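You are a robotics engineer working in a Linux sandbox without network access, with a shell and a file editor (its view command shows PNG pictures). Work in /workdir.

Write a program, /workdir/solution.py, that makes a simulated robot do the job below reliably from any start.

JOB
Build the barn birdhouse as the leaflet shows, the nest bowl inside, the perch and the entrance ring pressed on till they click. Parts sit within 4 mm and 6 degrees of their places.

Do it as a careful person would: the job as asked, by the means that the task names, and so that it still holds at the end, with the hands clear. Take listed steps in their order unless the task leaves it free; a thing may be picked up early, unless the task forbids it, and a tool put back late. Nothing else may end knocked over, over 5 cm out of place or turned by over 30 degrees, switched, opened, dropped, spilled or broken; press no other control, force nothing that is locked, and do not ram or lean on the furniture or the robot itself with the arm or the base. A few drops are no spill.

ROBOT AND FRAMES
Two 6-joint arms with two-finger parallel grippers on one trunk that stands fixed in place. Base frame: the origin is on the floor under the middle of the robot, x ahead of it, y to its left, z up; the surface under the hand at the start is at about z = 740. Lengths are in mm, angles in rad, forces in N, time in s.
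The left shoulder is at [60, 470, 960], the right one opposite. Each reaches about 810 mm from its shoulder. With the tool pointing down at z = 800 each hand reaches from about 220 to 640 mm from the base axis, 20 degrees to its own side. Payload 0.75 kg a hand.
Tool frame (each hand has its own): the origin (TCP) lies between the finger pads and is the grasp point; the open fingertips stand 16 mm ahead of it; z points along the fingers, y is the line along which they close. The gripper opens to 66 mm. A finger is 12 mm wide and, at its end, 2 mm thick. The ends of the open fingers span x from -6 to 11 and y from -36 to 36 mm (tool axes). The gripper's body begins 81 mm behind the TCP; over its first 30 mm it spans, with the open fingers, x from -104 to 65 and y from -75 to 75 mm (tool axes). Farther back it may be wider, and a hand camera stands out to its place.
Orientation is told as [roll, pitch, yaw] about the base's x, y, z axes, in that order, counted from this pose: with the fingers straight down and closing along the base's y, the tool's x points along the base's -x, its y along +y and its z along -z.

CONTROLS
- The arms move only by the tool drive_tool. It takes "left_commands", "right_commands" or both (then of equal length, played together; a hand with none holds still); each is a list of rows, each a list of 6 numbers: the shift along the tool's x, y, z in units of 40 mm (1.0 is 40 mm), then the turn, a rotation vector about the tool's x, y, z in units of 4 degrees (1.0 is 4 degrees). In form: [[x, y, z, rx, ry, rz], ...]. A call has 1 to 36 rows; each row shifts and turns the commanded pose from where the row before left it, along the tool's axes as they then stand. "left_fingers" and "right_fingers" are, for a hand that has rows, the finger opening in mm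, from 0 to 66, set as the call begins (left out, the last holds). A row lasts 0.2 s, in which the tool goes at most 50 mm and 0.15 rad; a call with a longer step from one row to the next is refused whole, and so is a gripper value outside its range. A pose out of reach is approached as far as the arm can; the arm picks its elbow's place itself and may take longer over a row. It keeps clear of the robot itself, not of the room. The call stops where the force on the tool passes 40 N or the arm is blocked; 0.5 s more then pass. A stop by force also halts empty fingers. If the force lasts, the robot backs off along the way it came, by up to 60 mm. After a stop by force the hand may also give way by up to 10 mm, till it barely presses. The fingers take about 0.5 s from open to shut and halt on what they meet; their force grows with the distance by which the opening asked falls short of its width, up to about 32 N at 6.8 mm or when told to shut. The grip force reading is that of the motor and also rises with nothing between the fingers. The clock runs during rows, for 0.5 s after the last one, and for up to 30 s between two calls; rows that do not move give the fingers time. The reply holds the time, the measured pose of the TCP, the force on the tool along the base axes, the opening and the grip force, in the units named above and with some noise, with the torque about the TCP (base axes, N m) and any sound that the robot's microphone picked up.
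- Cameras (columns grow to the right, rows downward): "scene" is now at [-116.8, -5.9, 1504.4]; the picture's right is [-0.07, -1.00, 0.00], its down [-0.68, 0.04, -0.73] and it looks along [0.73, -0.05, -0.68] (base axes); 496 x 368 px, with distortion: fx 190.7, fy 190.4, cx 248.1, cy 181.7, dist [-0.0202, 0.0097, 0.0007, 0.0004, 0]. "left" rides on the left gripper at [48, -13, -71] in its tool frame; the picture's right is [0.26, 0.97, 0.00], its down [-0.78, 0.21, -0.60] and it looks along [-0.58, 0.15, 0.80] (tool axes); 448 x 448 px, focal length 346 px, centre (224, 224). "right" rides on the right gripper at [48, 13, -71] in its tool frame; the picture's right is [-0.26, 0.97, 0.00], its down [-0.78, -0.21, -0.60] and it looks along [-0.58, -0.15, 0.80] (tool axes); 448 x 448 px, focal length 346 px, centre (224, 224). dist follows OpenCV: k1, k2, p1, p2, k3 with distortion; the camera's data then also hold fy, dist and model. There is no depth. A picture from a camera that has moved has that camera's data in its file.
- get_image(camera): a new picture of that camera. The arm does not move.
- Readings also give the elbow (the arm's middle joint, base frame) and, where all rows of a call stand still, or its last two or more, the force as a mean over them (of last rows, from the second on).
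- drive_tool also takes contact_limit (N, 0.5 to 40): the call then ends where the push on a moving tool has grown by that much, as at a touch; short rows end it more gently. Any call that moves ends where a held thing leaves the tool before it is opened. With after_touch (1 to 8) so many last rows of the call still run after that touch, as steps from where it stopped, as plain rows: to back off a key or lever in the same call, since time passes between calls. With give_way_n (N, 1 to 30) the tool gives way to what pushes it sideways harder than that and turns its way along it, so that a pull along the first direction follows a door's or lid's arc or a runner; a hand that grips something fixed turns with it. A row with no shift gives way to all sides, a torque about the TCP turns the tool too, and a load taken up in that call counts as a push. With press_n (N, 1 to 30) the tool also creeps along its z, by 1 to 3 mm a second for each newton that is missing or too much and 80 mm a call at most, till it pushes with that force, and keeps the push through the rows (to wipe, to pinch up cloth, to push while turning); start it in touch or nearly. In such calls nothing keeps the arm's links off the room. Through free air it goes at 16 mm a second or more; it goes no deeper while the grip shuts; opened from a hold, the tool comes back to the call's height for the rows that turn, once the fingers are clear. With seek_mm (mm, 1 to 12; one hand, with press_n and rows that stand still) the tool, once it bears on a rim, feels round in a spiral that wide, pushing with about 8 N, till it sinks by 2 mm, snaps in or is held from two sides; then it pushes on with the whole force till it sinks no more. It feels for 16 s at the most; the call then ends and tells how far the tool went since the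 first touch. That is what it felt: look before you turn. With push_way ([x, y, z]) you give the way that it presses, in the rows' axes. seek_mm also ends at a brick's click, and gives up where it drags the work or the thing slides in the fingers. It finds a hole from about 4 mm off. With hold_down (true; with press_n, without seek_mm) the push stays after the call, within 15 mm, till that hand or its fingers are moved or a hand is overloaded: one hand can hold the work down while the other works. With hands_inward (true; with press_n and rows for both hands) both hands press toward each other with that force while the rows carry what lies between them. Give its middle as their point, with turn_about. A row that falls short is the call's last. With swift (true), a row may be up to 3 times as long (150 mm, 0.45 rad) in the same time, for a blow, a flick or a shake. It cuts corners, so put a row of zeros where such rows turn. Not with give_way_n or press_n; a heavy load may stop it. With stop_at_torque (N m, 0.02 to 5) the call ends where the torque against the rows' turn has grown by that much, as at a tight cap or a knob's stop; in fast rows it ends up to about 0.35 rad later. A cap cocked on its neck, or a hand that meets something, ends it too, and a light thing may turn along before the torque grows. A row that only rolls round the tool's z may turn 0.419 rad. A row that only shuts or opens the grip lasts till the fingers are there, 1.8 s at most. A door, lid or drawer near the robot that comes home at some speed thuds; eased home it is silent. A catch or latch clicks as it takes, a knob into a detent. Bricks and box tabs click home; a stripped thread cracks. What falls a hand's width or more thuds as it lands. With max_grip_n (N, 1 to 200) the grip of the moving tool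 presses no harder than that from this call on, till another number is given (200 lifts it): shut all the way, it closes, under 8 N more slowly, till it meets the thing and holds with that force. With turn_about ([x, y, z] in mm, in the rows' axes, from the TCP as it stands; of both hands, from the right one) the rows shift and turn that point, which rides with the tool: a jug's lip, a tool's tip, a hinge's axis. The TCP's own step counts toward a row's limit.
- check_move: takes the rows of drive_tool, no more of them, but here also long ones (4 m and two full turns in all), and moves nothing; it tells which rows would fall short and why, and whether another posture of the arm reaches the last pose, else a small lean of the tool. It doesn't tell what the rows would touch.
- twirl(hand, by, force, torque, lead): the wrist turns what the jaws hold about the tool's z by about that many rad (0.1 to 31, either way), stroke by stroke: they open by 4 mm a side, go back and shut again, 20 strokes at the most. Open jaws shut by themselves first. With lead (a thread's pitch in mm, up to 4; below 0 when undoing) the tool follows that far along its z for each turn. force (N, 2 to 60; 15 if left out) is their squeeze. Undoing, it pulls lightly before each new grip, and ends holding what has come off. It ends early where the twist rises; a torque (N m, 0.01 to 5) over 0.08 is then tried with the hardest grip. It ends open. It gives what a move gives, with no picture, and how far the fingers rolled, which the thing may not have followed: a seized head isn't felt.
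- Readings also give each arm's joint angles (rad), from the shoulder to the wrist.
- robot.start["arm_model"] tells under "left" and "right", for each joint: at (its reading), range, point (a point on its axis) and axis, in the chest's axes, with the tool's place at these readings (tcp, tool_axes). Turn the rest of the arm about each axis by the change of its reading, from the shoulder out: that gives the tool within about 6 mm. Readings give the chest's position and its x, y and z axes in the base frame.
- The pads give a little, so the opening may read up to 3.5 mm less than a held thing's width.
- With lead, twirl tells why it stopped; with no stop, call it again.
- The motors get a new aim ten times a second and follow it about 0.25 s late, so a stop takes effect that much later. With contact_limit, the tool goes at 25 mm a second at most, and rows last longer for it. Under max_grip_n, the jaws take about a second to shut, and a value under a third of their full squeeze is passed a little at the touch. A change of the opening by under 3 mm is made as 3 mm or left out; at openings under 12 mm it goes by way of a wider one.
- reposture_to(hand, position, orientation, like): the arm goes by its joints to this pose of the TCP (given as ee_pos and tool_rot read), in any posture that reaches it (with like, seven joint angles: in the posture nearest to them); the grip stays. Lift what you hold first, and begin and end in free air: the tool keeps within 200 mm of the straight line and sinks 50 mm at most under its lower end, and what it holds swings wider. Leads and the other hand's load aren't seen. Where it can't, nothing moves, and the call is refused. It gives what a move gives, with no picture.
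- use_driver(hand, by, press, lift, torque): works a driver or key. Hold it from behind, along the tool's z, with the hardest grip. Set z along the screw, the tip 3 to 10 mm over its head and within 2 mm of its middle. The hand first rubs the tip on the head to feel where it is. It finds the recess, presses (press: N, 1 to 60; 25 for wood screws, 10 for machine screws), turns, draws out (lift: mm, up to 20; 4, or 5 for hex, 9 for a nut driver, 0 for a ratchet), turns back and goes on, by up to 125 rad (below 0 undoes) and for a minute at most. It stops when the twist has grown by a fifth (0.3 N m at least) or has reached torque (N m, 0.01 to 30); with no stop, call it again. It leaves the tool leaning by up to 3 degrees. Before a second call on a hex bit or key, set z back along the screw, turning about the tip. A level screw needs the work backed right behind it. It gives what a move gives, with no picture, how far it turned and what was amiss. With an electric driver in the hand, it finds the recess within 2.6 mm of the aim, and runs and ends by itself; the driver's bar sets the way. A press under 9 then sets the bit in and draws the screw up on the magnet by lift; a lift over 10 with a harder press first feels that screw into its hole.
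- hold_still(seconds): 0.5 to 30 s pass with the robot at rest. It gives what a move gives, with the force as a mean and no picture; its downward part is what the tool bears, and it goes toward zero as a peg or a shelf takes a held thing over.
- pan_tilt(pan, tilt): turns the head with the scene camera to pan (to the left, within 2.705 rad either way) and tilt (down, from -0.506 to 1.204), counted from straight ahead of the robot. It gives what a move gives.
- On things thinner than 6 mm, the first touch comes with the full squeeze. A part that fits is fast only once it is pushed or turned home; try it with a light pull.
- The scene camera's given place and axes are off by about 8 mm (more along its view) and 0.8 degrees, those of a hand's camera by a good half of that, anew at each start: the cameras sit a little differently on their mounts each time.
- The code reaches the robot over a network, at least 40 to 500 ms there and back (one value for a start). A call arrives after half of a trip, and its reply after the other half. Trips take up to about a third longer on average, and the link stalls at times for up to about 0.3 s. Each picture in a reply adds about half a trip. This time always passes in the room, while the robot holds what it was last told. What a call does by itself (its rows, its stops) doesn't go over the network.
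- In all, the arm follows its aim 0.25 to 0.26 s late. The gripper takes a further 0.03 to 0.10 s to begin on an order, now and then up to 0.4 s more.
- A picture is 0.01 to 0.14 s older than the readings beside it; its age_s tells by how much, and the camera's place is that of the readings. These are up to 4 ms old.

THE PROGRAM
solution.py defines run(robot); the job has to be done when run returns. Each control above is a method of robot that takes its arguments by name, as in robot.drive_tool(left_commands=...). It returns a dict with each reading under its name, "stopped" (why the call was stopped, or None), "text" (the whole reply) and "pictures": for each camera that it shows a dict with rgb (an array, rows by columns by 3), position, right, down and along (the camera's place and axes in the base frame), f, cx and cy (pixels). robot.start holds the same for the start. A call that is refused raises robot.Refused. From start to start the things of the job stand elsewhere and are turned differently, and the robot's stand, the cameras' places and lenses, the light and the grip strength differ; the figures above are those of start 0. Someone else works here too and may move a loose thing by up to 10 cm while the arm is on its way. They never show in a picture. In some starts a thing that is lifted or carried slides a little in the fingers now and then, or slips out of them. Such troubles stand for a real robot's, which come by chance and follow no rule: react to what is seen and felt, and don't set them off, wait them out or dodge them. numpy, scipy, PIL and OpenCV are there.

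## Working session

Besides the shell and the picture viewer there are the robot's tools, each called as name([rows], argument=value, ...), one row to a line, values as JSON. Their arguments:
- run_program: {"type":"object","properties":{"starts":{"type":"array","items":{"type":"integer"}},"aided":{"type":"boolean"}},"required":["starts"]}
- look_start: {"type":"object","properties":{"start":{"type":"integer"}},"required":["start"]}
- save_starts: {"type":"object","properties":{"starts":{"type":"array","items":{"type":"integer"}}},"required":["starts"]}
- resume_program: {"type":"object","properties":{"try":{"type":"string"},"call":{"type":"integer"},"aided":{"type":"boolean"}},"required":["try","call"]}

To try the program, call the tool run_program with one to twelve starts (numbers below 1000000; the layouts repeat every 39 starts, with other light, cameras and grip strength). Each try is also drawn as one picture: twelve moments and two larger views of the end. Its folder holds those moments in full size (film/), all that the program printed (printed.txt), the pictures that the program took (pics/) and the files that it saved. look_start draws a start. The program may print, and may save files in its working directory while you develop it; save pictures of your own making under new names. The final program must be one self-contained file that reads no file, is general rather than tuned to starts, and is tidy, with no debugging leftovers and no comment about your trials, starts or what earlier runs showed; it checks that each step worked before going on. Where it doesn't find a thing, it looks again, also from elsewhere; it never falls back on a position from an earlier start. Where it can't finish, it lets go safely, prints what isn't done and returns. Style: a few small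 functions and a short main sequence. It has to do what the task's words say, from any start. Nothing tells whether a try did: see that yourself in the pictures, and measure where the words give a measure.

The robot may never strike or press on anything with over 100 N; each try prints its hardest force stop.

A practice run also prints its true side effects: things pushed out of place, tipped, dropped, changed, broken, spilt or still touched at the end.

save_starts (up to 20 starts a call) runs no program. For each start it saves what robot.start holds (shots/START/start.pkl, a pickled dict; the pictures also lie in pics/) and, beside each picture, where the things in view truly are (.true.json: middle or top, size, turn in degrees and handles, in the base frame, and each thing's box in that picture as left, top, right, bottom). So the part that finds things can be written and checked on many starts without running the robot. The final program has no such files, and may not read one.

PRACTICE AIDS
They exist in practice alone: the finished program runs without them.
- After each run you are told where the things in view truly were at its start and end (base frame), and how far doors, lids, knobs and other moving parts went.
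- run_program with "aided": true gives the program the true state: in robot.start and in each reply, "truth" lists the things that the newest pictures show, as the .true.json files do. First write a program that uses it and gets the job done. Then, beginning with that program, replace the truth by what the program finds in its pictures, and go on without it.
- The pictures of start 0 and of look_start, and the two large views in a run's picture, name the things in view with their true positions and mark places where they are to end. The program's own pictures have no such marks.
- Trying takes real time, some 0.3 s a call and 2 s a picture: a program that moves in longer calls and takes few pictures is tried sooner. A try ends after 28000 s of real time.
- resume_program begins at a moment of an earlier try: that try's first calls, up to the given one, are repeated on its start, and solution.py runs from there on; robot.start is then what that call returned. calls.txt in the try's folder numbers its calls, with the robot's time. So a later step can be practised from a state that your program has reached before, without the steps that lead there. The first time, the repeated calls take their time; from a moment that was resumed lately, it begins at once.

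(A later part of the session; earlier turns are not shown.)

```bash
cd /workdir && cat src/sa_build.py
```

```text
# ---------------------------------------------------------------- handling the parts

class Handler(Scout):
    """Picks parts up, carries them and puts them down."""

    def __init__(self, robot):
        super().__init__(robot)
        self.places, self.snapped, self.oriented = {}, set(), set()

    def behold(self, hand, name, scale=1):
        self.eyes.take(hand)
        self.world.slacken(name, scale)
        return self.eyes.measure(name)

    def seize(self, name, move):
        """Closes the fingers on a part."""
        world, hand, arm, part = self.world, move.hand, self.arms[move.hand], move.part

        def tool(back):
            return world.pose(name) @ move.grasp @ shift(0, 0, -back)
        world.blocked.append(tool(0))
        arm.travel(backward(hand, tool(BACK_OFF)), part.opening)
        world.blocked.pop()
        for back in (26, 17) if name == "floor" else (20, 0):
            if not self.behold(hand, name, .7):
                raise Lost(name)
            arm.glide(tool(back), 7)
        arm.settle(tool(back), 1)
        if back:
            arm.glide(tool(0), 4)
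            log('      entered', to_twist(inv(tool(0)) @ arm.tool()) * [1, 1, 1, 57, 57, 57])
        if (inv(tool(0)) @ arm.tool())[2, 3] < (-5.5 if back else -3.5) or gap(tool(0), arm.tool())[0] > 7:
            world.blocked.append(tool(0))
            arm.let_go(part.opening)
            raise Trouble(f"the way to the {name} is blocked")
        width = arm.grip(0)
        log('gripped', name, width, to_twist(inv(tool(0)) @ arm.tool()) * [1, 1, 1, 57, 57, 57])
        if abs(width - part.width + 1) > 5:
            arm.let_go(part.opening)
            raise Trouble(f"the fingers missed the {name}")
        self.move, self.source = move, world.pose(name, "board")
        askew = to_twist(shift(-PAD) @ inv(tool(0)) @ arm.tool() @ shift(PAD)) * [1, 0, 1, 0, 1, 0]
        world.put(name, hand, inv(move.grasp @ about(PAD, to_pose(askew))), spread(.8, .8))
        arm.load, arm.unladen = name, arm.sag
        self.eyes.fallen.discard(name)

    def pick(self, name, move):
        world, hand, arm, part = self.world, move.hand, self.arms[move.hand], move.part
        out = (world.pose("floor") @ part.mouth)[:3, 2] if world.parent[name] == "floor" else Z
        self.arms[OTHER[hand]].park()
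        self.seize(name, move)
        if name == "floor":
            arm.sag = arm.sag + LADEN
            arm.follow(skid(world, hand, arm.carried()), free=False)
            log('skid', arm.joints())
        arm.glide(shift(out * part.lift) @ arm.tool(), 5, free=False)
        self.check_hold(hand, name, 2)
        log('in hand', name, world.opening[hand], to_twist(shift(-PAD) @ world.pose(name, hand) @ move.grasp @ shift(PAD)) * [1, 1, 1, 57, 57, 57])

    def pass_on(self, name, site):
        """Gives a part that was picked up as it lay to the other hand."""
        (joints, move), giver, opening = passing(self.world, name, site), self.arms[self.move.hand], self.move.part.opening
        self.arms[move.hand].park()
        giver.travel(joints)
        self.check_hold(giver.hand, name, 2)
        self.seize(name, move)
        self.source = RACKED.get(name, shift(-100, 200 * np.sign(SHOULDER[move.hand][1]), 0))
        giver.let_go(opening)
        giver.park()
        self.check_hold(move.hand, name, 2)

    def check_hold(self, hand, name, scale=1):
        """Measures the held part. One that was picked up as it lay may be hidden by the fingers."""
        if self.world.opening[hand] < 3 or not self.behold(hand, name, scale) and self.move.part is PARTS[name]:
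            raise Lost(name)

    def let_go(self, hand, name):
        self.arms[hand].let_go(self.move.part.opening - 4 * (name == "floor"))

    def lower(self, hand, name, frame, look=True):
        """Stands the held part at a pose."""
        arm, above = self.arms[hand], 7 + 12 * (name in RACKED)

        def tool(height):
            return shift(0, 0, height) @ frame @ inv(self.world.pose(name, hand))
        arm.travel(backward(hand, tool(PARTS[name].lift)))
        if look:
            self.check_hold(hand, name)
        arm.glide(tool(above), 7)
        arm.settle(tool(above), 2)
        arm.glide(tool(-5 if name == "floor" else -3), 2, free=False)

    def regrip(self, hand, name):
        """Stands a part that has slid in the fingers where it came from, and takes hold of it anew."""
        world, arm = self.world, self.arms[hand]
        if name in LOOSE:
            return self.set_down(hand, name, world.pose("board") @ self.source)
        self.lower(hand, name, world.pose("board") @ self.source)
        self.check_hold(hand, name, 2)
        tool = world.pose(name) @ self.move.grasp
        arm.grip(PARTS[name].width + 8)
        arm.glide(tool, 3)
        arm.settle(tool, 1.5)
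        arm.grip(0)
        world.put(name, hand, inv(self.move.grasp), spread(1.5, 1.5))
        arm.glide(shift(Z * PARTS[name].lift) @ arm.tool(), 5, free=False)
        self.check_hold(hand, name, 2)

    def set_down(self, hand, name, frame):
        world = self.world
        self.lower(hand, name, frame)
        log('set down', to_twist(inv(frame) @ world.pose(name)) * [1, 1, 1, 57, 57, 57])
        reached = world.pose(name)
        if reached[2, 3] > frame[2, 3] + 8:
            self.arms[hand].glide(shift(0, 0, 30) @ self.arms[hand].tool(), 5)
            raise Trouble(f"something lies where the {name} is to stand")
        yaw = np.degrees(to_twist(reached @ inv(frame))[5])
        self.eyes.rest(name, shift(reached[:2, 3], frame[2, 3]) @ spin(Z, yaw) @ pose(frame[:3, :3]), 2.5, 2.5)
        self.let_go(hand, name)
        if not self.behold(hand, name):
            raise Lost(name)

    def shift_aside(self, name, site):
        """Moves a loose part to where it is better taken. False if there is no such move."""
        move, frame = relay(self.world, name, site) or (None, None)
        if move:
            log('relay', name, move.hand, move.ease, frame[:3, 3])
            self.pick(name, move)
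            self.set_down(move.hand, name, frame)
        return bool(move)

    def behind(self, name):
        """How far behind the board's back edge a part lies."""
        return carry(self.world.pose(name, "board"), HULLS[name])[:, 0].min() - 170

    def rake(self, name):
        """Slides the near end of a part that lies behind the board toward it, with a fingertip on its top."""
        hand, hull = self.nearer(self.world.pose(name)[:3, 3]), carry(self.world.pose(name), HULLS[name])
        arm, top = self.arms[hand], hull[hull[:, 2] > hull[:, 2].max() - 3]
        end = top[norm(top - top[norm(top - SHOULDER[hand], axis=1).argmin()], axis=1) < 32].mean(0)
        touch = inv(self.world.pose(name)) @ touching(self.world, hand, name, end, -Z)
        arm.travel(backward(hand, self.world.pose(name) @ touch @ shift(0, 0, -BACK_OFF - 15)), 30)
        if not self.behold(hand, name):
            raise Lost(name)
        touch, way = self.world.pose(name) @ touch, -X * min(self.behind(name) - 2, 70)
        arm.glide(shift(Z * 8) @ touch, 7, 0)
        arm.settle(shift(Z * 8) @ touch, 2)
        stroke = [*np.linspace(Z * 4, -Z * 12, 5), *np.linspace(-Z * 12, way - Z * 12, 14)]
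        arm.follow(backward(hand, [shift(step) @ touch for step in stroke]), free=False)
        log('raked', way, (arm.tool() - touch)[:3, 3])
        arm.glide(shift(Z * 40) @ arm.tool(), 7)

    def drag(self, hand, grasp, way):
        """Slides the board over the table by one of its racks."""
        world, arm = self.world, self.arms[hand]

        def tool(back):
            return world.pose("board") @ grasp @ shift(0, 0, -back)
        self.arms[OTHER[hand]].park()
        arm.travel(backward(hand, tool(BACK_OFF)), RACK_OPENING)
        self.eyes.take(hand)
        self.eyes.measure_all(world.known())
        arm.glide(tool(0), 7)
        arm.settle(tool(0), 1.5)
        if abs(arm.grip(0) - 24) < 4:
            point = carry(arm.tool(), PAD)
            with contextlib.suppress(Trouble):
                arm.haul(way)
            self.follow_board(point, (carry(arm.tool(), PAD) - point) * [1, 1, 0])
        arm.let_go(RACK_OPENING)
        self.locate_board(hand)

    def follow_board(self, point, moved):
        """Notes that a point of the board has moved; pulled off its middle, the board turns as well."""
        board = self.world.pose("board")
        lever = (point - board[:3, 3]) * [1, 1, 0]
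        yaw = np.degrees(np.cross(lever, moved)[2] / (lever @ lever + 230 ** 2))
        log('board moved', moved, yaw)
        move = adjoint(inv(board) @ shift(point))
        cover = move @ spread((3, 3, .2), (.1, .1, 2)) @ move.T
        self.world.put("board", None, shift(moved) @ about(point, spin(Z, yaw)) @ board, cover)

    def locate_board(self, hand):
        """Measures the board anew by the house and by what else stands on it."""
        point = self.world.pose("floor")[:3, 3]
        for slant in (1, .3, 2):
            wish = unit(unit((point - SHOULDER[hand]) * [1, 1, 0]) * slant - Z)
            if self.watch(hand, point, 280, wish, ignore=SHAPES) and (self.eyes.measure("floor") or self.eyes.spot("floor")):
                self.eyes.measure_all(self.world.known())
                return log('board', to_twist(self.world.pose('board')) * [1, 1, 1, 57, 57, 57])
        raise Trouble("the floor is not to be seen")

    def splay(self):
        """How much farther apart the gables' tops are than their feet."""
        return np.subtract(*[carry(self.world.pose(name, "floor"), Z * NOTCH)[1] for name in GABLES]) - 108

    def square_up(self):
        """Leans both gables against the walls with a fingertip each, as the beam's friction keeps them splayed."""
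        world, touches = self.world, {}

        def tool(hand, depth):
            touch, inward = touches[hand]
            return world.pose("floor") @ shift(inward * depth) @ touch
        for arm in self.arms.values():
            arm.park()
        for hand, name, inward in zip(HANDS, GABLES, (-Y, Y)):
            touches[hand] = touching(world, hand, name, Z * 96 - X * 38 - inward * 58, inward, world.pose("floor")), inward
            self.arms[hand].travel(backward(hand, tool(hand, -40)), 0)
            self.eyes.take(hand)
            self.eyes.measure_all(["floor", name])
            self.arms[hand].glide(tool(hand, -9), 8)
            self.arms[hand].settle(tool(hand, -9), 1)
        for hand, arm in self.arms.items():
            arm.follow(backward(hand, [tool(hand, depth) for depth in np.linspace(-8, 2, 8)]), free=False)
            log('nudge', hand, to_twist(inv(world.pose('floor', None)) @ arm.tool() @ inv(touches[hand][0]))[:3], (world.pose(hand, 'floor') - touches[hand][0])[:3, 3])
        for hand, arm in self.arms.items():
            arm.glide(tool(hand, -40), 8)
        for name in [*GABLES, "beam"]:
            world.put(name, "floor", self.places[name], world.slack(name) * 2)

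    def clinch(self, name, hand, fitting=None):
        """Squeezes the perch or the ring home, with one finger behind the gable. True at its snap."""
        arm, (opening, width), grasp = self.arms[hand], PINCHES[name][2:], pinching(self.world, name, hand)
        clear, reached, heard = (148 - grasp[2, 3]) / -grasp[2, 2], opening, ""

        def tool(back):
            return self.world.pose("floor") @ grasp @ shift(0, 0, -back)
        arm.travel(backward(hand, tool(clear)), opening)
        if not self.behold(hand, "floor") | self.eyes.measure("front gable"):
            raise Lost("floor")
        with contextlib.suppress(Trouble):
            arm.glide(tool(3), 7)
            arm.settle(tool(3), 1.2)
            arm.glide(tool(0), 1.5, free=False)
            if norm((inv(tool(0)) @ arm.tool())[:3, 3] * [1, .6, .7]) < 4:
                reached, heard = arm.grip(width - 12), arm.heard
                log('clinch', hand, grasp[:3, 2], reached, heard, arm.reply[hand + '_gripper_force'], to_twist(inv(tool(0)) @ arm.tool()) * [1, 1, 1, 57, 57, 57])
            if fitting and abs(reached - width) < 3 and not SNAP.search(heard):
                heard = fitting.rock(tool(0)[:3, 2])
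        if SNAP.search(heard):
            self.snapped.add(name)
        else:
            self.world.blocked.append(tool(0))
        arm.grip(opening)
        arm.glide(tool(clear), 8)
        self.world.slacken("floor", 2)
        if reached < width - 5 and name not in self.snapped:
            raise Lost(name)
        return name in self.snapped


SNAP = re.compile("snap|click")
PECKS = [(0, 0), (0, 0), (0, .6), (0, -.6), (.6, 0), (-.6, 0), (0, 1.2), (0, -1.2)]
# For parts that go in by one edge first: the sides that edge may be on, and stations (mm to that side, mm up, tilt).
INTO_SLOT = [(-2, 2, 10), (-2, -3, 10), (2, -3.5, 10), (2, -4, 0), (.6, -7, 0)]
HOOKS = {"flower gable": ([Y], INTO_SLOT), "front gable": ([-Y], INTO_SLOT),
         "beam": ([X, -X], [(-3, 2, 18), (-3, -4, 18), (1.8, -4, 18), (1.8, -4, 0), (.6, -7, 0)]),
         "ring": ([Y], [(2, 1, 8), (2, -2.5, 8), (-1.5, -3, 8), (-1.2, -4, 2), (-.5, -5.5, 1)])}


class Fitting:
    """Brings a held part to its place. Motions are told in the mouth's frame, from where the part begins to enter."""

    def __init__(self, builder, name):
        self.builder, self.world, self.name, self.part = builder, builder.world, name, PARTS[name]
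        self.hand, self.place = builder.move.hand, self.part.place @ builder.move.turn
        self.arm, self.cameras, self.hosts = builder.arms[self.hand], [self.hand], HOSTS.get(name, ["floor"])
        self.tip = inv(self.place) @ self.part.mouth @ shift(0, 0, -self.part.depth)
        self.hold = self.world.pose(name, self.hand) @ self.tip
        self.weights = np.r_[1, 1, .3, np.maximum(self.part.half[::-1] * .5, 12), max(self.part.half.max() * .8, 12)]

    def mouth(self):
        """The mouth's pose, as the parts that form it really stand."""
        frames = [self.world.pose(host) @ inv(self.builder.places[host]) for host in self.hosts]
        if len(frames) == 1:
            return frames[0] @ self.part.mouth
        ends = [carry(frame, self.part.mouth[:3, 3] + Y * y) for frame, y in zip(frames, (54, -54))]
        return pose((self.world.pose("floor") @ self.part.mouth)[:3, :3], np.mean(ends, 0))

    def tool(self, motion):
        return self.mouth() @ motion @ inv(self.hold)

    def reached(self):
        return inv(self.mouth()) @ self.world.pose(self.name) @ self.tip

    def sunk(self):
        """How deep the part is in, at its highest corner."""
        corners = carry(self.reached(), level(rect(*self.part.half * 1.6), 0))
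        return 0 if norm(corners.mean(0)[:2]) > 3 else -corners[:, 2].max()

    def report(self, tag):
        log(tag, to_twist(self.reached()) * [1, 1, 1, 57, 57, 57], round(self.sunk(), 1))

    def sight(self):
        """Measures the part and the house with the cameras that are on them."""
        world, eyes, seen, beside = self.world, self.builder.eyes, set(), set()
< truncated lines 298-348 >
... gables would tilt along it."""
        angles, twist = np.linspace(0, 4 * np.pi, 20), radius / max(self.part.half.max(), 25)
        sizes = np.minimum(angles / np.pi, 1) * np.minimum(4 - angles / np.pi, 1)
        return [shift(radius * size * np.cos(angle), radius * size * np.sin(angle) * (self.name not in ROOF), z)
                @ spin(Z, np.degrees(twist * size * np.sin(angle * 1.5)) * .7) for angle, size in zip(angles, sizes)]

    def hook(self):
        """Tilts one edge into the mouth, draws it against the rim and swings the part on. False if there is no room."""
        (sides, stations), options = HOOKS[self.name], []
        rows = np.vstack([np.linspace(first, second, 4, False) for first, second in zip(stations, stations[1:])])
        room = Room(self.world, self.hand, SHAPES)
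        for side in sides:
            edge = side * (self.part.half @ np.abs(side[:2]))
            motions = [shift(side * mm + Z * z) @ about(edge, spin(np.cross(Z, side), tilt)) for mm, z, tilt in rows]
            joints = backward(self.hand, [self.tool(motion) for motion in motions])
            options.append((min(leeway(joints).min() * 100 + 4, room.clearance(joints, 20).min() - 6), side[0], motions))
        value, _, motions = max(options)
        log('hook', [round(option[0], 1) for option in options])
        if value > 0:
            self.hover(motions[0], .8)
            self.slide(motions[1:])
        return value > 0

    def enter(self):
        """Gets the part's end into its mouth: by hooking it, by straight tries a little apart, and by feeling round."""
        for attempt, aim in enumerate(PECKS):
            self.sight()
            if not (self.name in HOOKS and (attempt % 2 == 0 or self.name == "ring") and self.hook()):
                self.hover(shift(aim, 1.8), .5)
                self.slide([shift(aim, z) for z in np.linspace(1, -3.5, 6)], short=True)
            for radius in (1.3, 2.3)[:attempt // 3 if self.name in (*GABLES, *ROOF, "perch") else attempt + 1]:
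                if self.sunk() < 1.4:
                    self.slide(self.circling(radius, -3.5))
            if self.sunk() >= 1.4:
                return
            self.arm.glide(self.tool(shift(0, 0, 6)), 3)
        raise Trouble(f"the {self.name} does not go in")

    def seat(self):
        """Slides the part home, or as far as it goes before its snap."""
        depth = self.part.depth - 2 * (self.name in PINCHES)
        for radius, beyond in ((0, 1), (1, 2), (1.8, 4), (2.5, 6)):
            if self.sunk() > depth - (2.4 if self.name in ROOF else radius * .9 if self.name == "perch" else 1.6):
                return
            zs = np.linspace(min(self.reached()[2, 3], -3.5), -depth - beyond, 8)
            self.slide([shift(0, 0, z) for z in zs] + (self.circling(radius, zs[-1]) if radius else []))
            if self.sunk() < .5:
                break
        if self.sunk() < depth / 2:
            raise Trouble(f"the {self.name} sticks")

    def rock(self, way):
        """Presses in the rim that lies along a way, while the other hand squeezes the near one. Gives what is heard."""
        far, self.arm.heard = unit(way @ self.mouth()[:3, :3] * [1, 1, 0]), ""
        for push, tilt in ((3, 2), (6, 4), (10, 4), (0, 0)):
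            if tilt == 0 or not SNAP.search(self.arm.heard):
                motion = shift(0, 0, -self.part.depth - push) @ about(-24 * far, spin(np.cross(Z, far), tilt))
                self.arm.glide(self.tool(motion), 3, free=False)
                log('rock', push, tilt, self.arm.heard, self.world.opening, to_twist(self.reached()) * [1, 1, 1, 57, 57, 57])
        return self.arm.heard

    def straighten(self):
        """Draws a leaning roof back over the floor's middle by the part that sits on it."""
        for gain in (1, 1.5, 2):
            lean = (self.world.pose(self.name, "floor") - self.place)[1, 3]
            log('lean', round(lean, 1), [round((self.world.pose(g, 'floor') @ shift(0, 0, 125))[1, 3], 1) for g in GABLES])
            if abs(lean) < 1.5:
                return
            self.slide([shift(0, -lean * gain * share, -self.part.depth) for share in (.3, .6, 1)])

    def release(self):
        offset = to_twist(inv(self.place) @ self.world.pose(self.name, "floor"))
        self.world.put(self.name, "floor", self.place, spread(1.5, 1.5), offset * .7)
        self.builder.places[self.name] = self.place
        self.builder.let_go(self.hand, self.name)
        self.sight()


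class Builder(Handler):
    """Works through the leaflet, taking up each part from the state that it is in."""

    def site(self):
        """Where the floor is, or is to go: near enough for both arms, the path toward the right one."""
        if "floor" in self.places:
            return self.world.pose("floor")
        board = self.world.pose("board")
        return shift(carry(board, (-98, 12 - board[1, 3], 26)))

    def in_the_way(self, name):
        world, site = self.world, self.site()
        plot = inv([site @ shift(0, -10, 0)]), np.array([[80, 90, 100]])
        near = distances(carry(world.pose(name), HULLS[name]), plot).min()
        return near < 12 or near < 60 and mounting(world, name, site).ease < 2

    def misplaced(self, name):
        if name == "floor" or name in self.snapped:
            return False
        part, frame = PARTS[name], self.world.pose(name, "floor")
        middle = shift(SHAPES[name].boxes[0].mean(0))
        mm, degrees = min([gap(frame @ like @ middle, part.place @ middle) for like in part.alike], key=lambda miss: miss[1])
        if len(part.alike) > 4:
            degrees = np.degrees(np.arccos(np.clip(frame[:3, 2] @ part.place[:3, 2], -1, 1)))
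        log('off', name, round(mm, 1), round(degrees, 1))
        return (mm > 4.7 or degrees > 8) if name in PINCHES else (mm > 3.2 or degrees > 5)

    def at_the_brink(self, name):
        return carry(self.world.pose(name, "board"), HULLS[name])[:, 0].min() < -168

    def clear_of(self, hinders):
        """Moves one loose part that hinders aside. True if none does."""
        for name in SMALL:
            if name in self.world.parent and name not in self.places and hinders(name):
                if not self.shift_aside(name, self.site()):
                    raise Trouble(f"the {name} is in the way")
                return False
        return True

    def racks(self, side):
        """The empty racks on one side of the board, or else all of them."""
        names = [name for name in RACKED if RACKED[name][1, 3] * side > 0]
        return [name for name in names if name in self.places] or names

    def drawn(self, side):
        """How far one side of the board has come from where it was."""
        return carry(self.world.pose("board"), Y * side * 220) - carry(self.world.home, Y * side * 220)

    def draw_nearer(self, name, mm):
        """Works toward drawing the board nearer on a part's side. False if it can come no nearer."""
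        side = np.sign(self.world.pose(name, "board")[1, 3])
        helps = (self.world.parent[name] == "board" or -5 < self.behind(name) < 55) and norm(self.drawn(side)) < 70
        hold = helps and handle(self.world, self.racks(side), -X * mm)
        if hold and self.clear_of(self.at_the_brink):
            self.drag(*hold, -X * mm)
        return bool(hold)

    def fetch(self, name):
        """Picks a part up, or first moves it or the board to where it is better taken."""
        toppled = name in TOPPLED and self.world.pose(name)[2, 2] < .9 or name in self.eyes.fallen & {*LEANT}
        if name in ("perch", "hat") and name not in self.oriented and not toppled:
            self.orient_hat() if name == "hat" else self.orient_perch()
            self.oriented.add(name)
        move = mounting(self.world, name, self.site())
        log('plan', name, move.hand, round(move.ease, 1), 'z', move.grasp[:3, 2])
        if name in LOOSE and move.ease <= 1 and self.shift_aside(name, self.site()):
            return
        if toppled and move.ease <= 1:
            move = raising(self.world, name)
            log('raising', name, move.hand, round(move.ease, 1), 'z', (self.world.pose(name) @ move.grasp)[:3, 2])
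        if move.ease < (-.5 if name in LOOSE else 1.5) and self.draw_nearer(name, 50 if move.ease < -10 else 28):
            return
        if move.ease < 1 and self.behind(name) > 25:
            self.rake(name)
            return self.refind(name)
        if move.ease < -1.5:
            raise Trouble(f"the {name} is out of reach")
        self.pick(name, move)

    def return_board(self):
        """Pushes the board back if it was drawn far."""
        for _ in range(4):
            side = max((1, -1), key=lambda side: norm(self.drawn(side)))
            way = -self.drawn(side) * [1, 1, 0]
            hold = norm(way) > 36 and handle(self.world, self.racks(side), way)
            if not hold:
                break
            self.drag(*hold, way)
        if norm(self.drawn(0)) > 45:
            raise Trouble("the board is not back in its place")

    def fit(self, name):
        if name == "floor":
            self.set_down(self.move.hand, name, self.site())
            self.places[name] = EYE
            return
        fitting = self.f = Fitting(self, name)
        fitting.approach()
        if fitting.hampered():
            fitting.arm.glide(fitting.tool(shift(0, 0, 24)), 4)
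            self.arms[OTHER[fitting.hand]].park()
            return self.regrip(fitting.hand, name)
        try:
            fitting.enter()
            fitting.seat()
            if name == "ring" and not any(self.clinch(name, OTHER[fitting.hand], fitting) for _ in range(3)):
                raise Trouble("the ring did not click")
        except Trouble:
            fitting.arm.glide(fitting.tool(shift(0, 0, 24)), 4)
            raise
        if name in ROOF:
            fitting.straighten()
        fitting.release()
        log('splay', name == "beam" and self.splay())
        if name == "beam" and self.splay() > 1.3:
            self.square_up()

    def advance(self, name):
        """Takes the next step with a part. True once it is in place."""
        world = self.world
        if name not in world.parent:
            raise Lost(name)
        elif world.parent[name] in HANDS:
            self.fit(name) if self.move.part is PARTS[name] else self.pass_on(name, self.site())
        elif name not in self.places:
            if name != "floor" or self.clear_of(self.in_the_way):
                self.fetch(name)
        elif self.misplaced(name):
            del self.places[name]
        elif name in PINCHES and name not in self.snapped:
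            self.arms["left"].park()
            if not self.clinch(name, "right"):
                raise Trouble(f"the {name} did not click")
            world.put(name, "floor", self.places[name], spread(1, 1))
        else:
            return True
        return False

    def refind(self, name):
        """Looks for a lost part: in the fingers, where it last was, and then all over the board."""
        world, holder = self.world, self.world.parent.get(name)
        if holder in HANDS:
            if world.opening[holder] > 3 and self.regard(OTHER[holder], name):
                return
            with contextlib.suppress(Trouble):
                if world.opening[holder] > 3:
                    self.lower(holder, name, world.pose("board") @ self.source, look=False)
            with contextlib.suppress(Trouble):
                self.let_go(holder, name)
        if holder in (*HANDS, "floor"):
            self.eyes.fallen.add(name)
        if name == "floor":
            hand = self.nearer(world.pose(name)[:3, 3])
            with contextlib.suppress(Trouble):
                return self.locate_board(hand)
            self.overview([name])
            return self.locate_board(hand)
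        last = [world.pose(name)[:3, 3]] if name in world.parent else []
        world.forget(name)
        self.oriented.discard(name)
        place = self.places.pop(name, PARTS[name].place)
        if last and norm(last[0] - (self.site() @ place)[:3, 3]) < 40 and self.inspect(name, "floor", place):
            self.places[name] = place
        else:
            self.sweep([name], [np.r_[point[:2], BOARD + 15] for point in last])
            if name in RACKED and name in world.parent and not self.regard(self.nearer(world.pose(name)[:3, 3]), name):
                world.forget(name)

    def recover(self, name, trouble, afresh):
        """Finds what is lost, or starts afresh with a held part that makes no headway."""
        if isinstance(trouble, Lost):
            self.refind(trouble.name)
        elif afresh and self.world.parent[name] in HANDS and self.move.part is PARTS[name]:
            self.oriented.discard(name)
            self.arms[OTHER[self.move.hand]].park()
            self.regrip(self.move.hand, name)
            if name in LOOSE:
                self.sweep(SMALL, [self.site()[:3, 3]])

    def mount(self, name):
        troubles = 0
        for _ in range(30):
            try:
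                if self.advance(name):
                    return
            except Trouble as trouble:
                print(f"{name}: {trouble}")
                log('TROUBLE', trouble)
                troubles += 1
                if troubles > 5:
                    raise
                with contextlib.suppress(Trouble):
                    self.recover(name, trouble, troubles % 2 == 0)
        raise Trouble(f"the {name} does not get to its place")

    def review(self):
        """Looks the house over from both sides. Gives the parts that are not in place."""
        seen = {"floor", "bowl"}
        for hand in HANDS:
            self.arms[OTHER[hand]].park()
            point = carry(self.world.pose("floor"), (0, 0, 110))
            if self.watch(hand, point, 260, unit(point - SHOULDER[hand]), ignore=self.places):
                for name in self.places:
                    self.world.slacken(name)
                seen |= {name for name in self.places if name != "bowl" and self.eyes.measure(name, far=name not in seen)}
        log('review', seen)
        return [name for name in PARTS if name not in self.places or self.misplaced(name)]

    def retire(self):
        """Puts back what a hand still holds, and the board, and takes both hands away."""
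        regardless = contextlib.suppress(Trouble, self.robot.Refused)
        for hand, arm in self.arms.items():
            with regardless:
                if arm.load:
                    arm.glide(shift(0, 0, 30) @ arm.tool())
                    self.set_down(hand, arm.load, self.world.pose("board") @ self.source)
            with regardless:
                if arm.load:
                    self.let_go(hand, arm.load)
        with regardless:
            if self.world.home is not None:
                self.return_board()
        for arm in self.arms.values():
            with regardless:
                arm.park()
```

```bash
cd /workdir && sed -n 296,350p src/sa_build.py; cat src/sb_main.py; cat src/s8_plan.py
```

```text
        """Measures the part and the house with the cameras that are on them."""
        world, eyes, seen, beside = self.world, self.builder.eyes, set(), set()
        bearing = list(dict.fromkeys(["floor", *self.hosts]))
        others = [name for name in self.builder.places if name not in [*bearing, self.name, "bowl"]]
        for name in [*bearing, *others, self.name]:
            world.slacken(name, .6 if name == "floor" else 1)
        for hand in self.cameras:
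            eyes.take(hand)
            seen |= {name for name in bearing if eyes.measure(name, far=name not in seen)}
            beside |= set(eyes.measure_all(others))
            seen |= {name for name in [self.name] if eyes.measure(name, far=name not in seen)}
        self.report('sight')
        if self.name not in seen:
            raise Lost(self.name)
        if not seen & set(bearing) and len(beside) < 2:
            raise Lost("floor")

    def hover(self, motion, within):
        self.hold = self.world.pose(self.name, self.hand) @ self.tip
        self.arm.glide(self.tool(shift(0, 0, 4) @ motion), 4)
        self.arm.settle(self.tool(motion), within, self.hold, self.weights)
        self.report('hover')

    def slide(self, motions, short=False):
        tools = np.array([self.tool(motion) for motion in motions])
        self.arm.follow(self.arm.supple(tools, self.hold, self.weights, short), free=False)
        self.report('slide')
        self.sight()

    def approach(self):
        other, point = OTHER[self.hand], carry(self.mouth(), (0, 0, 14))
        aside = np.sign(self.part.mouth[1, 3]) * (self.name in GABLES)
        self.arm.travel(backward(self.hand, self.tool(shift(0, aside * 14, 24))))
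        wish = unit(unit((point - SHOULDER[other]) * [1, 1, 0]) - Z * .5) * .6
        if "panel" in self.name:
            wish = wish * .6 - self.mouth()[:3, 2] * .7
        if self.name in PINCHES:
            wish = self.world.pose("floor")[:3, :3] @ (X - Z * .4)
        if self.name != "bowl" and self.builder.post(other, point, 200, wish, ignore=[self.name]):
            self.cameras.insert(0, other)
        self.sight()
        self.hover(shift(0, aside * 2, 6), 1.6)

    def hampered(self):
        """Whether the part has slid so far in the fingers that the hand can't bring it home."""
        slid = norm(carry(inv(self.builder.move.grasp) @ self.world.pose(self.hand, self.name), PAD) - PAD)
        joints = backward(self.hand, self.tool(shift(0, 0, -self.part.depth)))
        clear = Room(self.world, self.hand, [self.name]).clearance(joints, self.part.width)[0]
        log('hampered?', round(slid, 1), round(clear, 1), round(leeway(joints), 2))
        return slid > 16 or slid > 4 and (clear < -1 or leeway(joints) < -.05)

    def circling(self, radius, z):
        """A rubbing motion. On the roof it keeps across the ridge, as the gables would tilt along it."""
        angles, twist = np.linspace(0, 4 * np.pi, 20), radius / max(self.part.half.max(), 25)
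        sizes = np.minimum(angles / np.pi, 1) * np.minimum(4 - angles / np.pi, 1)


def run(robot):
    builder = Builder(robot)
    try:
        builder.survey()
        for name in PARTS:
            builder.mount(name)
        builder.return_board()
        undone = builder.review()
    except (Trouble, robot.Refused) as trouble:
        print("Stopped:", trouble)
        undone = [name for name in PARTS if name not in builder.places]
    builder.retire()
    print("Not in place: " + ", ".join(undone) if undone else "The birdhouse is built.")

# ---------------------------------------------------------------- grasps, places and plans

BACK_OFF, RACK_OPENING, MEETING = 45, 46, (340, 0, 1100)
LEANS = (-55, -45, -35, -20, 0, 10, 20, 30, 38, 45)


def holds(points, leans=LEANS, yaws=(0,), liked=20, base=EYE):
    """Tool poses in a part's frame that close along its y and lean about it, with a cost for each."""
    return [(base @ spin(Z, yaw) @ pose(DOWN, point) @ spin(Y, lean) @ shift(-PAD), abs(lean - liked) / 15 + .7 * k)
            for yaw in yaws for k, point in enumerate(points) for lean in leans]


class Part:
    """How a part is held, and where and how it goes in. Place and mouth are in the floor's frame.

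    Spare grasps serve only to move the part about on the board."""

    def __init__(self, width, grasps, alike, place=EYE, mouth=EYE, depth=0, half=(0, 0), play=24, lift=32, spare=()):
        self.width, self.opening, self.lift = width, min(width + play, OPEN), lift
        self.grasps, self.costs = map(np.array, zip(*grasps, *spare))
        self.spare = np.arange(len(self.grasps)) >= len(grasps)
        self.alike = np.array([spin(Z, yaw) for yaw in range(0, 360, alike)])
        self.place, self.mouth, self.depth, self.half = place, mouth, depth, np.array(half)


def wall_part(x):
    grasps = holds([(5, 0, 86), (25, 0, 86)], range(10, 71, 10), liked=40)
    return Part(8, grasps, 180, shift(x, 0, 0) @ spin(Z, 90), shift(x, 0, 0), TAB, (4, 28))


def gable_part(y, alike):
    grasps = holds([(29, 0, 104), (42, 0, 96)], range(10, 81, 10), range(0, alike, 180), 45)
    return Part(8, grasps, alike, shift(0, y, 0), shift(0, y, 0), TAB, (36, 4), play=30)


def on_slope(side, along, out):
    x, z = EAVE + along * UPHILL + out * OUTWARD
    return shift(side * x, 0, z) @ spin(Y, side * SLOPE)


def panel_part(side):
    grasps = holds([(69, 0, 14), (69, 0, 0)], range(30, 91, 10), liked=55)
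    place = on_slope(side, 20.65, 4) @ spin(Y, -side * 90) @ spin(Z, 90)
    return Part(8, grasps, 180, place, on_slope(side, 24.85, 11), 11, (8, 58))


def lying_plate(width, narrows, play, leans=(-45, -32, -18, 0, 18, 32, 45), top=4.5):
    """How a plate that lies on either face is held: across a narrow place, along the x of that place's frame."""
    bases = [narrow @ spin(X, face) @ CROSSWISE for narrow in narrows for face in (90, -90)]
    return Part(width, [hold for base in bases for hold in holds([(0, 0, top)], leans, (0, 180), 0, base)], 360, play=play, lift=45)


def leaning_plate(name):
    """How a plate that stands or leans is held: by its faces, at a corner or halfway up a side."""
    (_, _, low), (x, _, high) = SHAPES[name].boxes[0] + [[10], [-10]]
    return Part(8, [(grasp, cost + z / 30) for z, out in ((low, 135), (low / 2 + high / 2, 90), (high, 45)) for side in (1, -1)
                    for grasp, cost in holds([(side * x, 0, z)], side * np.arange(out - 60, out + 61, 20), (0, 180), side * out)],
                360, lift=45)


def on_front(out, z):
    return shift(0, -58 - out, z) @ UPRIGHT


def on_ridge(z, yaw=0):
    return shift(0, 0, NOTCH + z) @ spin(Z, yaw)


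CROSSWISE = spin(Z, 90)
PARTS = {
    "floor": Part(29, holds([(0, -33.3, -2), (0, 33.3, -2)], LEANS[2:-1], range(0, 360, 90), 10), 360, play=8, lift=42),
    "bowl": Part(52, holds([(0, 0, 24)]) + holds([(0, 0, 28)], (-60, -55, 35), liked=0), 10, shift(0, 0, -14), EYE, 14, (21, 21)),
    "far wall": wall_part(54), "near wall": wall_part(-54),
    "flower gable": gable_part(54, 180), "front gable": gable_part(-54, 360),
    "perch": Part(13, holds([(8, 0, 2.5)], (30, 38), (0,), 38, spin(Y, -90))
                  + holds([(-8, 0, 2.5)], (-55, -48), (180,), 0, spin(Y, -90)), 15,
                  on_front(18, PEG), on_front(8.8, PEG), 8.8, (3, 3),
                  play=16, spare=holds([(x, 0, 2.5) for x in (0, 10, -10)], LEANS[2:], (0, 180), 10, spin(Y, -90))),
    "ring": Part(48, holds([(0, 0, 2.5)], liked=0), 15, on_front(6, HOLE), on_front(6, HOLE), 6, (17, 17)),
    "beam": Part(13, holds([(x, 0, 15) for x in (0, 25, -25, 50, -50)], base=CROSSWISE), 180,
                 on_ridge(0), on_ridge(11), 11, (7, 58), spare=holds([(2.5, 0, 33)], (35, 45, 55), liked=0)),
    "first panel": panel_part(1), "second panel": panel_part(-1),
    "cupola": Part(28, holds([(0, 0, 17)]), 90, on_ridge(24), on_ridge(35), 11, (5, 5)),
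    "hat": Part(26, holds([(0, 0, 18.5)], yaws=(0, 90)), 180, on_ridge(52), on_ridge(59), 7, (5, 5)),
    "vane": Part(49, holds([(0, 1, 31)], base=CROSSWISE) + holds([(0, -1, 31)], base=inv(CROSSWISE)), 360,
                 on_ridge(75.5, 180), on_ridge(75.5), 12.7, (6, 3)),
}
# How parts that have toppled are held, to be passed on to the other hand.
TOPPLED = {
    **dict.fromkeys(("far wall", "near wall"), lying_plate(56, [shift(0, 0, -9.5)], 10)),
    **dict.fromkeys(("flower gable", "front gable"), lying_plate(16, [on_slope(side, 24.85, 9) for side in (1, -1)], 16)),
    **dict.fromkeys(("first panel", "second panel"), lying_plate(17, [shift(x, 0, 4.2) for x in (67.5, -67.5)], 6, (-18, 0, 18))),
    "vane": lying_plate(12, [shift(0, 0, -8.5)], 18, top=5),
    "beam": lying_plate(28, [shift(0, y, 10) @ spin((1, 1, 1), -120) for y in (20, -20, 40, -40)], 14, top=7),
    "bowl": Part(43, holds([(0, 0, 5)], range(75, 286, 15), liked=180), 15),
    "cupola": Part(28, holds([(0, 0, 5)], range(75, 286, 15), liked=180), 90),
    "hat": Part(38, holds([(0, 0, 2)], range(75, 286, 15), liked=180), 90),
}
LEANT = {name: leaning_plate(name) for name in RACKED if name != "vane"}
GABLES = ["flower gable", "front gable"]
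ROOF = ["beam", "first panel", "second panel", "cupola", "hat", "vane"]
HOSTS = {"perch": GABLES[1:], "ring": GABLES[1:], "beam": GABLES, "first panel": GABLES, "second panel": GABLES,
         "cupola": ["beam"], "hat": ["cupola"], "vane": ["hat"]}
# For the parts that click: how the fingers lie for the squeeze, how far they stay back from its middle,
# their opening, and their width at the click.
PINCHES = {"perch": (holds([(0, 0, 0)], (5,), (180,), 5, shift(0, -73, PEG)), 5.5, OPEN, 43),
           "ring": (holds([(0, 0, 0)], range(-50, -19, 5), (0,), -40, shift(0, -61, HOLE)), 21, 42, 19)}
RING_HOLD = unit((-.24, .34, .91))


def pinching(world, name, hand):
    """The tool's pose on the floor for squeezing a part home against the front gable."""
    (grasps, short, opening, _), options = PINCHES[name], []
    room = Room(world, hand, [name] + GABLES[1:] * (name == "perch"))
    for grasp, cost in grasps:
        grasp = grasp @ shift(0, 0, -short)
        tool = world.pose("floor") @ grasp
        joints = backward(hand, [tool @ shift(0, 0, -back) for back in range(0, 61, 10)])
        value = min(leeway(joints).min() * 60, room.clearance(joints, opening).min() * 2, 3)
        options += [(value - cost - 2 * world.tried(tool), len(options), grasp)] * int(value > -4)
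    if not options:
        raise Trouble(f"there is no room to press the {name} on")
    log('pinching', max(options)[:2])
    return max(options)[2]


def ease(world, name, frame, way=Z * 30, rough=False, part=None, rivals=PARK):
    """How much room (mm) there is to hold a part at a pose, by hand, like pose and grasp; negative if none."""
    part, values = part or PARTS[name], []
    tools = (frame @ part.alike)[:, None] @ part.grasps
    for hand in HANDS:
        joints = backward(hand, np.stack([tools, tools @ shift(0, 0, -BACK_OFF), shift(way) @ tools], 2))
        value = np.minimum(leeway(joints).min(2) * 80, 12)
        if not rough and (value > 0).any():
            room = Room(world, hand, [name], rivals[OTHER[hand]])
            clear = room.clearance(joints[value > 0].reshape(-1, 6), part.opening, nimble=3)
            value[value > 0] = np.minimum(value[value > 0], clear.reshape(-1, 3).min(1))
        value[world.tried(tools)] = -1
        awkward = (joints[:, :, 0, [3, 5]] ** 2).sum(-1) / 30 + np.maximum(1.1 - joints[..., 2].min(2), 0)
        if name == "floor":
            value = np.minimum(value, np.maximum(75 - 60 * joints[:, :, 0, 1], 4))
        values.append(value / (1 + awkward))
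    return np.array(values)


def ease_at_place(world, name, site):
    """The ease of putting a part in. The ring is held so that the other hand gets at it."""
    part = PARTS[name]
    way = (site @ part.mouth)[:3, 2] * (part.depth + 15)
    askew = ((part.place @ part.alike)[:, None] @ part.grasps)[..., :3, 0] @ RING_HOLD < .98
    return np.where(part.spare | askew & (name == "ring"), -20, ease(world, name, site @ part.place, way))


class Move:
    """The easiest hand and grasp for carrying a part, from the ease at both ends."""

    def __init__(self, part, picking, placing):
        self.part, value = part, np.minimum(picking.max(1), placing.max(1))
        side, grasp = np.unravel_index((value - part.costs + 20 * (value > 1) + 10 * (value > 2.5)).argmax(), value.shape)
        like = part.alike[picking[side, :, grasp].argmax()]
        self.ease, self.hand, self.grasp = value[side, grasp], HANDS[side], like @ part.grasps[grasp]
        self.turn = part.alike[placing[side, :, grasp].argmax()] @ inv(like)


def foreseen(world, name, site):
    """The world as it should be when a part's turn comes."""
    future = copy.deepcopy(world)
    for earlier in itertools.takewhile(lambda other: other != name, PARTS):
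        future.put(earlier, None, site @ PARTS[earlier].place, 0)
    return future


def mounting(world, name, site):
    future = foreseen(world, name, site)
    return Move(PARTS[name], ease(future, name, future.pose(name)), ease_at_place(future, name, site))


def raising(world, name):
    pickings = {kind[name]: ease(world, name, world.pose(name), part=kind[name]) for kind in (LEANT, TOPPLED) if name in kind}
    return max([Move(part, picking, picking) for part, picking in pickings.items()], key=lambda move: min(move.ease, 5))


def passing(world, name, site):
    """The posture in which the holding hand offers a part, and the other hand's move that takes it to its place."""
    giver, options = world.parent[name], []
    held, placing = world.pose(name, giver), ease_at_place(foreseen(world, name, site), name, site)
    placing[HANDS.index(giver)] = -20
    tools = shift(MEETING) @ VIEWS @ shift(-carry(held, SHAPES[name].boxes[0].mean(0)))
    rows = backward(giver, np.stack([tools, tools @ shift(0, 0, -BACK_OFF)], 1))
    rows = rows[(leeway(rows).min(1) > .1) & (Room(world, giver, [name]).clearance(rows[:, 0], OPEN) > 25), 0]
    for joints in sorted(rows, key=lambda joints: norm((joints - world.joints(giver)) * LEVERS)):
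        picking = ease(world, name, forward(giver, joints) @ held, Z * 0, rivals=PARK | {giver: joints})
        move = Move(PARTS[name], picking - 4, placing)
        options.append((move.ease, -len(options), joints, move))
        if move.ease > 5.5:
            break
    if not options or max(options)[0] < -3:
        raise Trouble(f"the {name} can't be passed on")
    log('passing', len(options), max(options)[:3])
    return max(options)[2:]


def crowded(world, name, rest, stands, margin):
    """Whether anything is within the margin round a part that rests on the board at each of these stands."""
    flat = carry(rest, HULLS[name])
    spans = zip(flat.min(0)[:2] - margin + 8, flat.max(0)[:2] + margin - 8)
    grid = level(list(itertools.product(*[np.linspace(a, b, 2 + int((b - a) / 16)) for a, b in spans])), 9)
    points = grid @ stands[:, :3, :3].transpose(0, 2, 1) + stands[:, None, :3, 3]
    return distances(points, world.obstacles([name], ground=False)).min(1) < 8


def resting_places(world, name, rest, site, margin):
    """Free poses on the board for a loose part."""
    spots = np.array([shift(x, y, 0) for x in range(-140, 141, 20) for y in range(-375, 376, 25)])
    yaws = np.array([spin(Z, yaw) for yaw in range(0, 1 if name in ("bowl", "ring") else 360, 30)])
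    stands = (spots[:, None] @ yaws).reshape(-1, 4, 4)
    corners = np.array(list(itertools.product(*carry(rest, SHAPES[name].boxes[0]).T)))
    corners = corners @ stands[:, :3, :3].transpose(0, 2, 1) + stands[:, None, :3, 3]
    stands = world.pose("board") @ stands[(np.abs(corners[..., :2]) < [190 if name == "floor" else 162, 392]).all((1, 2))]
    if name == "floor":
        return stands[~crowded(world, name, rest, stands, 10)] @ rest
    stands = stands[~crowded(world, name, rest, stands, margin)]
    return stands[~crowded(foreseen(world, name, site), name, rest, stands, margin)] @ rest


def relays(world, name, part, rest, site, goal, margin):
    """Moves to resting places, each with the lesser of its own ease and that of going on to the goal."""
    source, future = world.pose(name), foreseen(world, name, site)
    picking, near, ranked = ease(world, name, source, part=part), site if name == "floor" else source, []
    places = resting_places(world, name, rest, site, margin)
    for frame in sorted(places, key=lambda frame: np.dot(gap(frame, near), (1, .5)))[:900]:
        there = {held: ease(world, name, frame, rough=True, part=held).max(1) for held in {part, PARTS[name]}}
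        first, second = np.minimum(picking.max(1), there[part]).max(), np.minimum(there[PARTS[name]], goal.max(1)).max()
        if first > 1:
            ranked.append((-min(first, second, 8), len(ranked), frame))
    for _, rank, frame in sorted(ranked)[:60]:
        move = Move(part, picking, ease(world, name, frame, part=part))
        if move.ease > 1:
            value = min(move.ease, Move(PARTS[name], ease(future, name, frame), goal).ease)
            yield value, -rank, move, frame @ move.turn
            if value > 6:
                return


def relay(world, name, site):
    """A move to a resting place from which a part gets on more easily. Gives the move and the pose, or None."""
    goal = ease_at_place(foreseen(world, name, site), name, site)
    for margin in (40, 16):
        options = list(relays(world, name, PARTS[name], LOOSE[name][2][0], site, goal, margin))
        if options and max(options)[0] > 2.5 or name == "floor":
            break
    if not options and name == "beam":
        by_peg = np.where(PARTS[name].spare, 12, -20) + 0 * goal
        options = list(relays(world, name, TOPPLED[name], shift(0, 0, 7) @ spin(Y, 90), site, by_peg, 16))
    return max(options)[2:] if options else None


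def skid(world, hand, load):
    """Joint rows that slide the gripped floor over the board till the shoulder has the strength to lift it."""
    tool, room, options = world.pose(hand), Room(world, hand, ["floor"]), []
    for angle, steps in itertools.product(range(0, 360, 15), range(1, 18)):
        rows = backward(hand, [shift(spin(Z, angle)[:3, 0] * 10 * k + Z * 8) @ tool for k in range(steps)])
        options.append((max(rows[-1, 1] - 1.06, 0) * 200 + steps, len(options), rows))
    least = min(room.clearance(options[0][2], 29, load)[0] - .5, 6)
    return next(rows for *_, rows in sorted(options) if room.clearance(rows, 29, load).min() > least)


def handle(world, racks, way):
    """The hand and the tool's pose on the board for sliding it along a way by one of these racks, or None."""
    options = []
    for rack, hand in itertools.product(racks, HANDS):
        base, end = shift(RACKED[rack][:2, 3], 0) @ CROSSWISE, RACKS[rack][1] / 2 - 12
        grasps, costs = map(np.array, zip(*holds([(0, 0, 10), (end, 0, 10)], LEANS[4:], (0, 180), 20, base)))
        tools, room = world.pose("board") @ grasps, Room(world, hand, rival=PARK[OTHER[hand]])
        joints = backward(hand, np.stack([tools, shift(way + unit(way) * 18) @ tools, tools @ shift(0, 0, -BACK_OFF)], 1))
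        for grasp, cost, rows in zip(grasps, costs, joints):
            clear = room.clearance(rows[::2], RACK_OPENING).min()
            options.append((min(leeway(rows).min() * 40, clear * 4, 14) - cost, len(options), hand, grasp))
    log('handle', max(options)[:3])
    return max(options)[2:] if max(options)[0] > 0 else None


VIEWS = np.array([spin(Z, azimuth) @ spin(Y, 90 + elevation) @ spin(Z, roll) for azimuth in range(0, 360, 15)
                  for elevation in (12, 25, 38, 50, 62, 75) for roll in range(0, 360, 30)])


def touching(world, hand, name, point, inward, frame=EYE):
    """The tool's pose with the tips of its shut fingers on a point of a part, all told in the given frame."""
    turns = VIEWS[VIEWS[:, :3, 2] @ inward > .65]
    tips = np.vstack([finger_section(0, side, 16) for side in (-1, 1)])
    foremost = tips[(inward @ turns[:, :3, :3] @ tips.T).argmax(1)]
    tools = shift(point) @ turns @ np.array([shift(-tip) for tip in foremost])
    joints = backward(hand, frame @ np.stack([shift(-back * inward) @ tools for back in (0, 14, 40)], 1))
    clear = Room(world, hand).clearance(joints[:, 1], 0, nimble=3)
    value = np.minimum(np.minimum(leeway(joints).min(1) * 80, clear - 14), 12)
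    if value.max() < 0:
        raise Trouble(f"there is no room to touch the {name}")
    log('touching', value.max())
    return tools[(value + tools[:, :3, 2] @ inward * 8 - np.abs(joints[:, 0, [3, 5]]).sum(1)).argmax()]


def vantages(world, hand, point, distance, wish, unlike=(), ignore=()):
    """Postures with a free view of a point, best first: along the wished direction, and unlike earlier ones."""
    reaches = [shift(point) @ VIEWS @ shift(0, 0, -distance * scale) for scale in (1, 1.3)]
    cameras = np.vstack(reaches) @ spin(X, -11)
    joints = backward(hand, cameras @ inv(world.pose(hand + " eye", hand)))
    cost = norm(unit(point - cameras[:, :3, 3]) - unit(wish), axis=1) * norm(wish) * 1500
    cost += norm((joints - world.joints(hand)) * LEVERS, axis=1) * .4 + np.repeat([0, 250], len(VIEWS))
    if len(unlike):
        cost -= norm((joints[:, None] - unlike) * [1.5, 1.5, 1.5, 1, 1.5, .6], axis=2).min(1) * 500
    room, sight = Room(world, hand), Room(world, hand, ignore)
    for k in sorted(np.flatnonzero(leeway(joints) > .06), key=cost.__getitem__):
        ray = point + np.outer(np.linspace(25, distance * .8, 20), unit(cameras[k, :3, 3] - point))
        if sight.free(ray).min() > 4 and room.clearance(joints[k], OPEN)[0] > 28:
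            yield joints[k]
```

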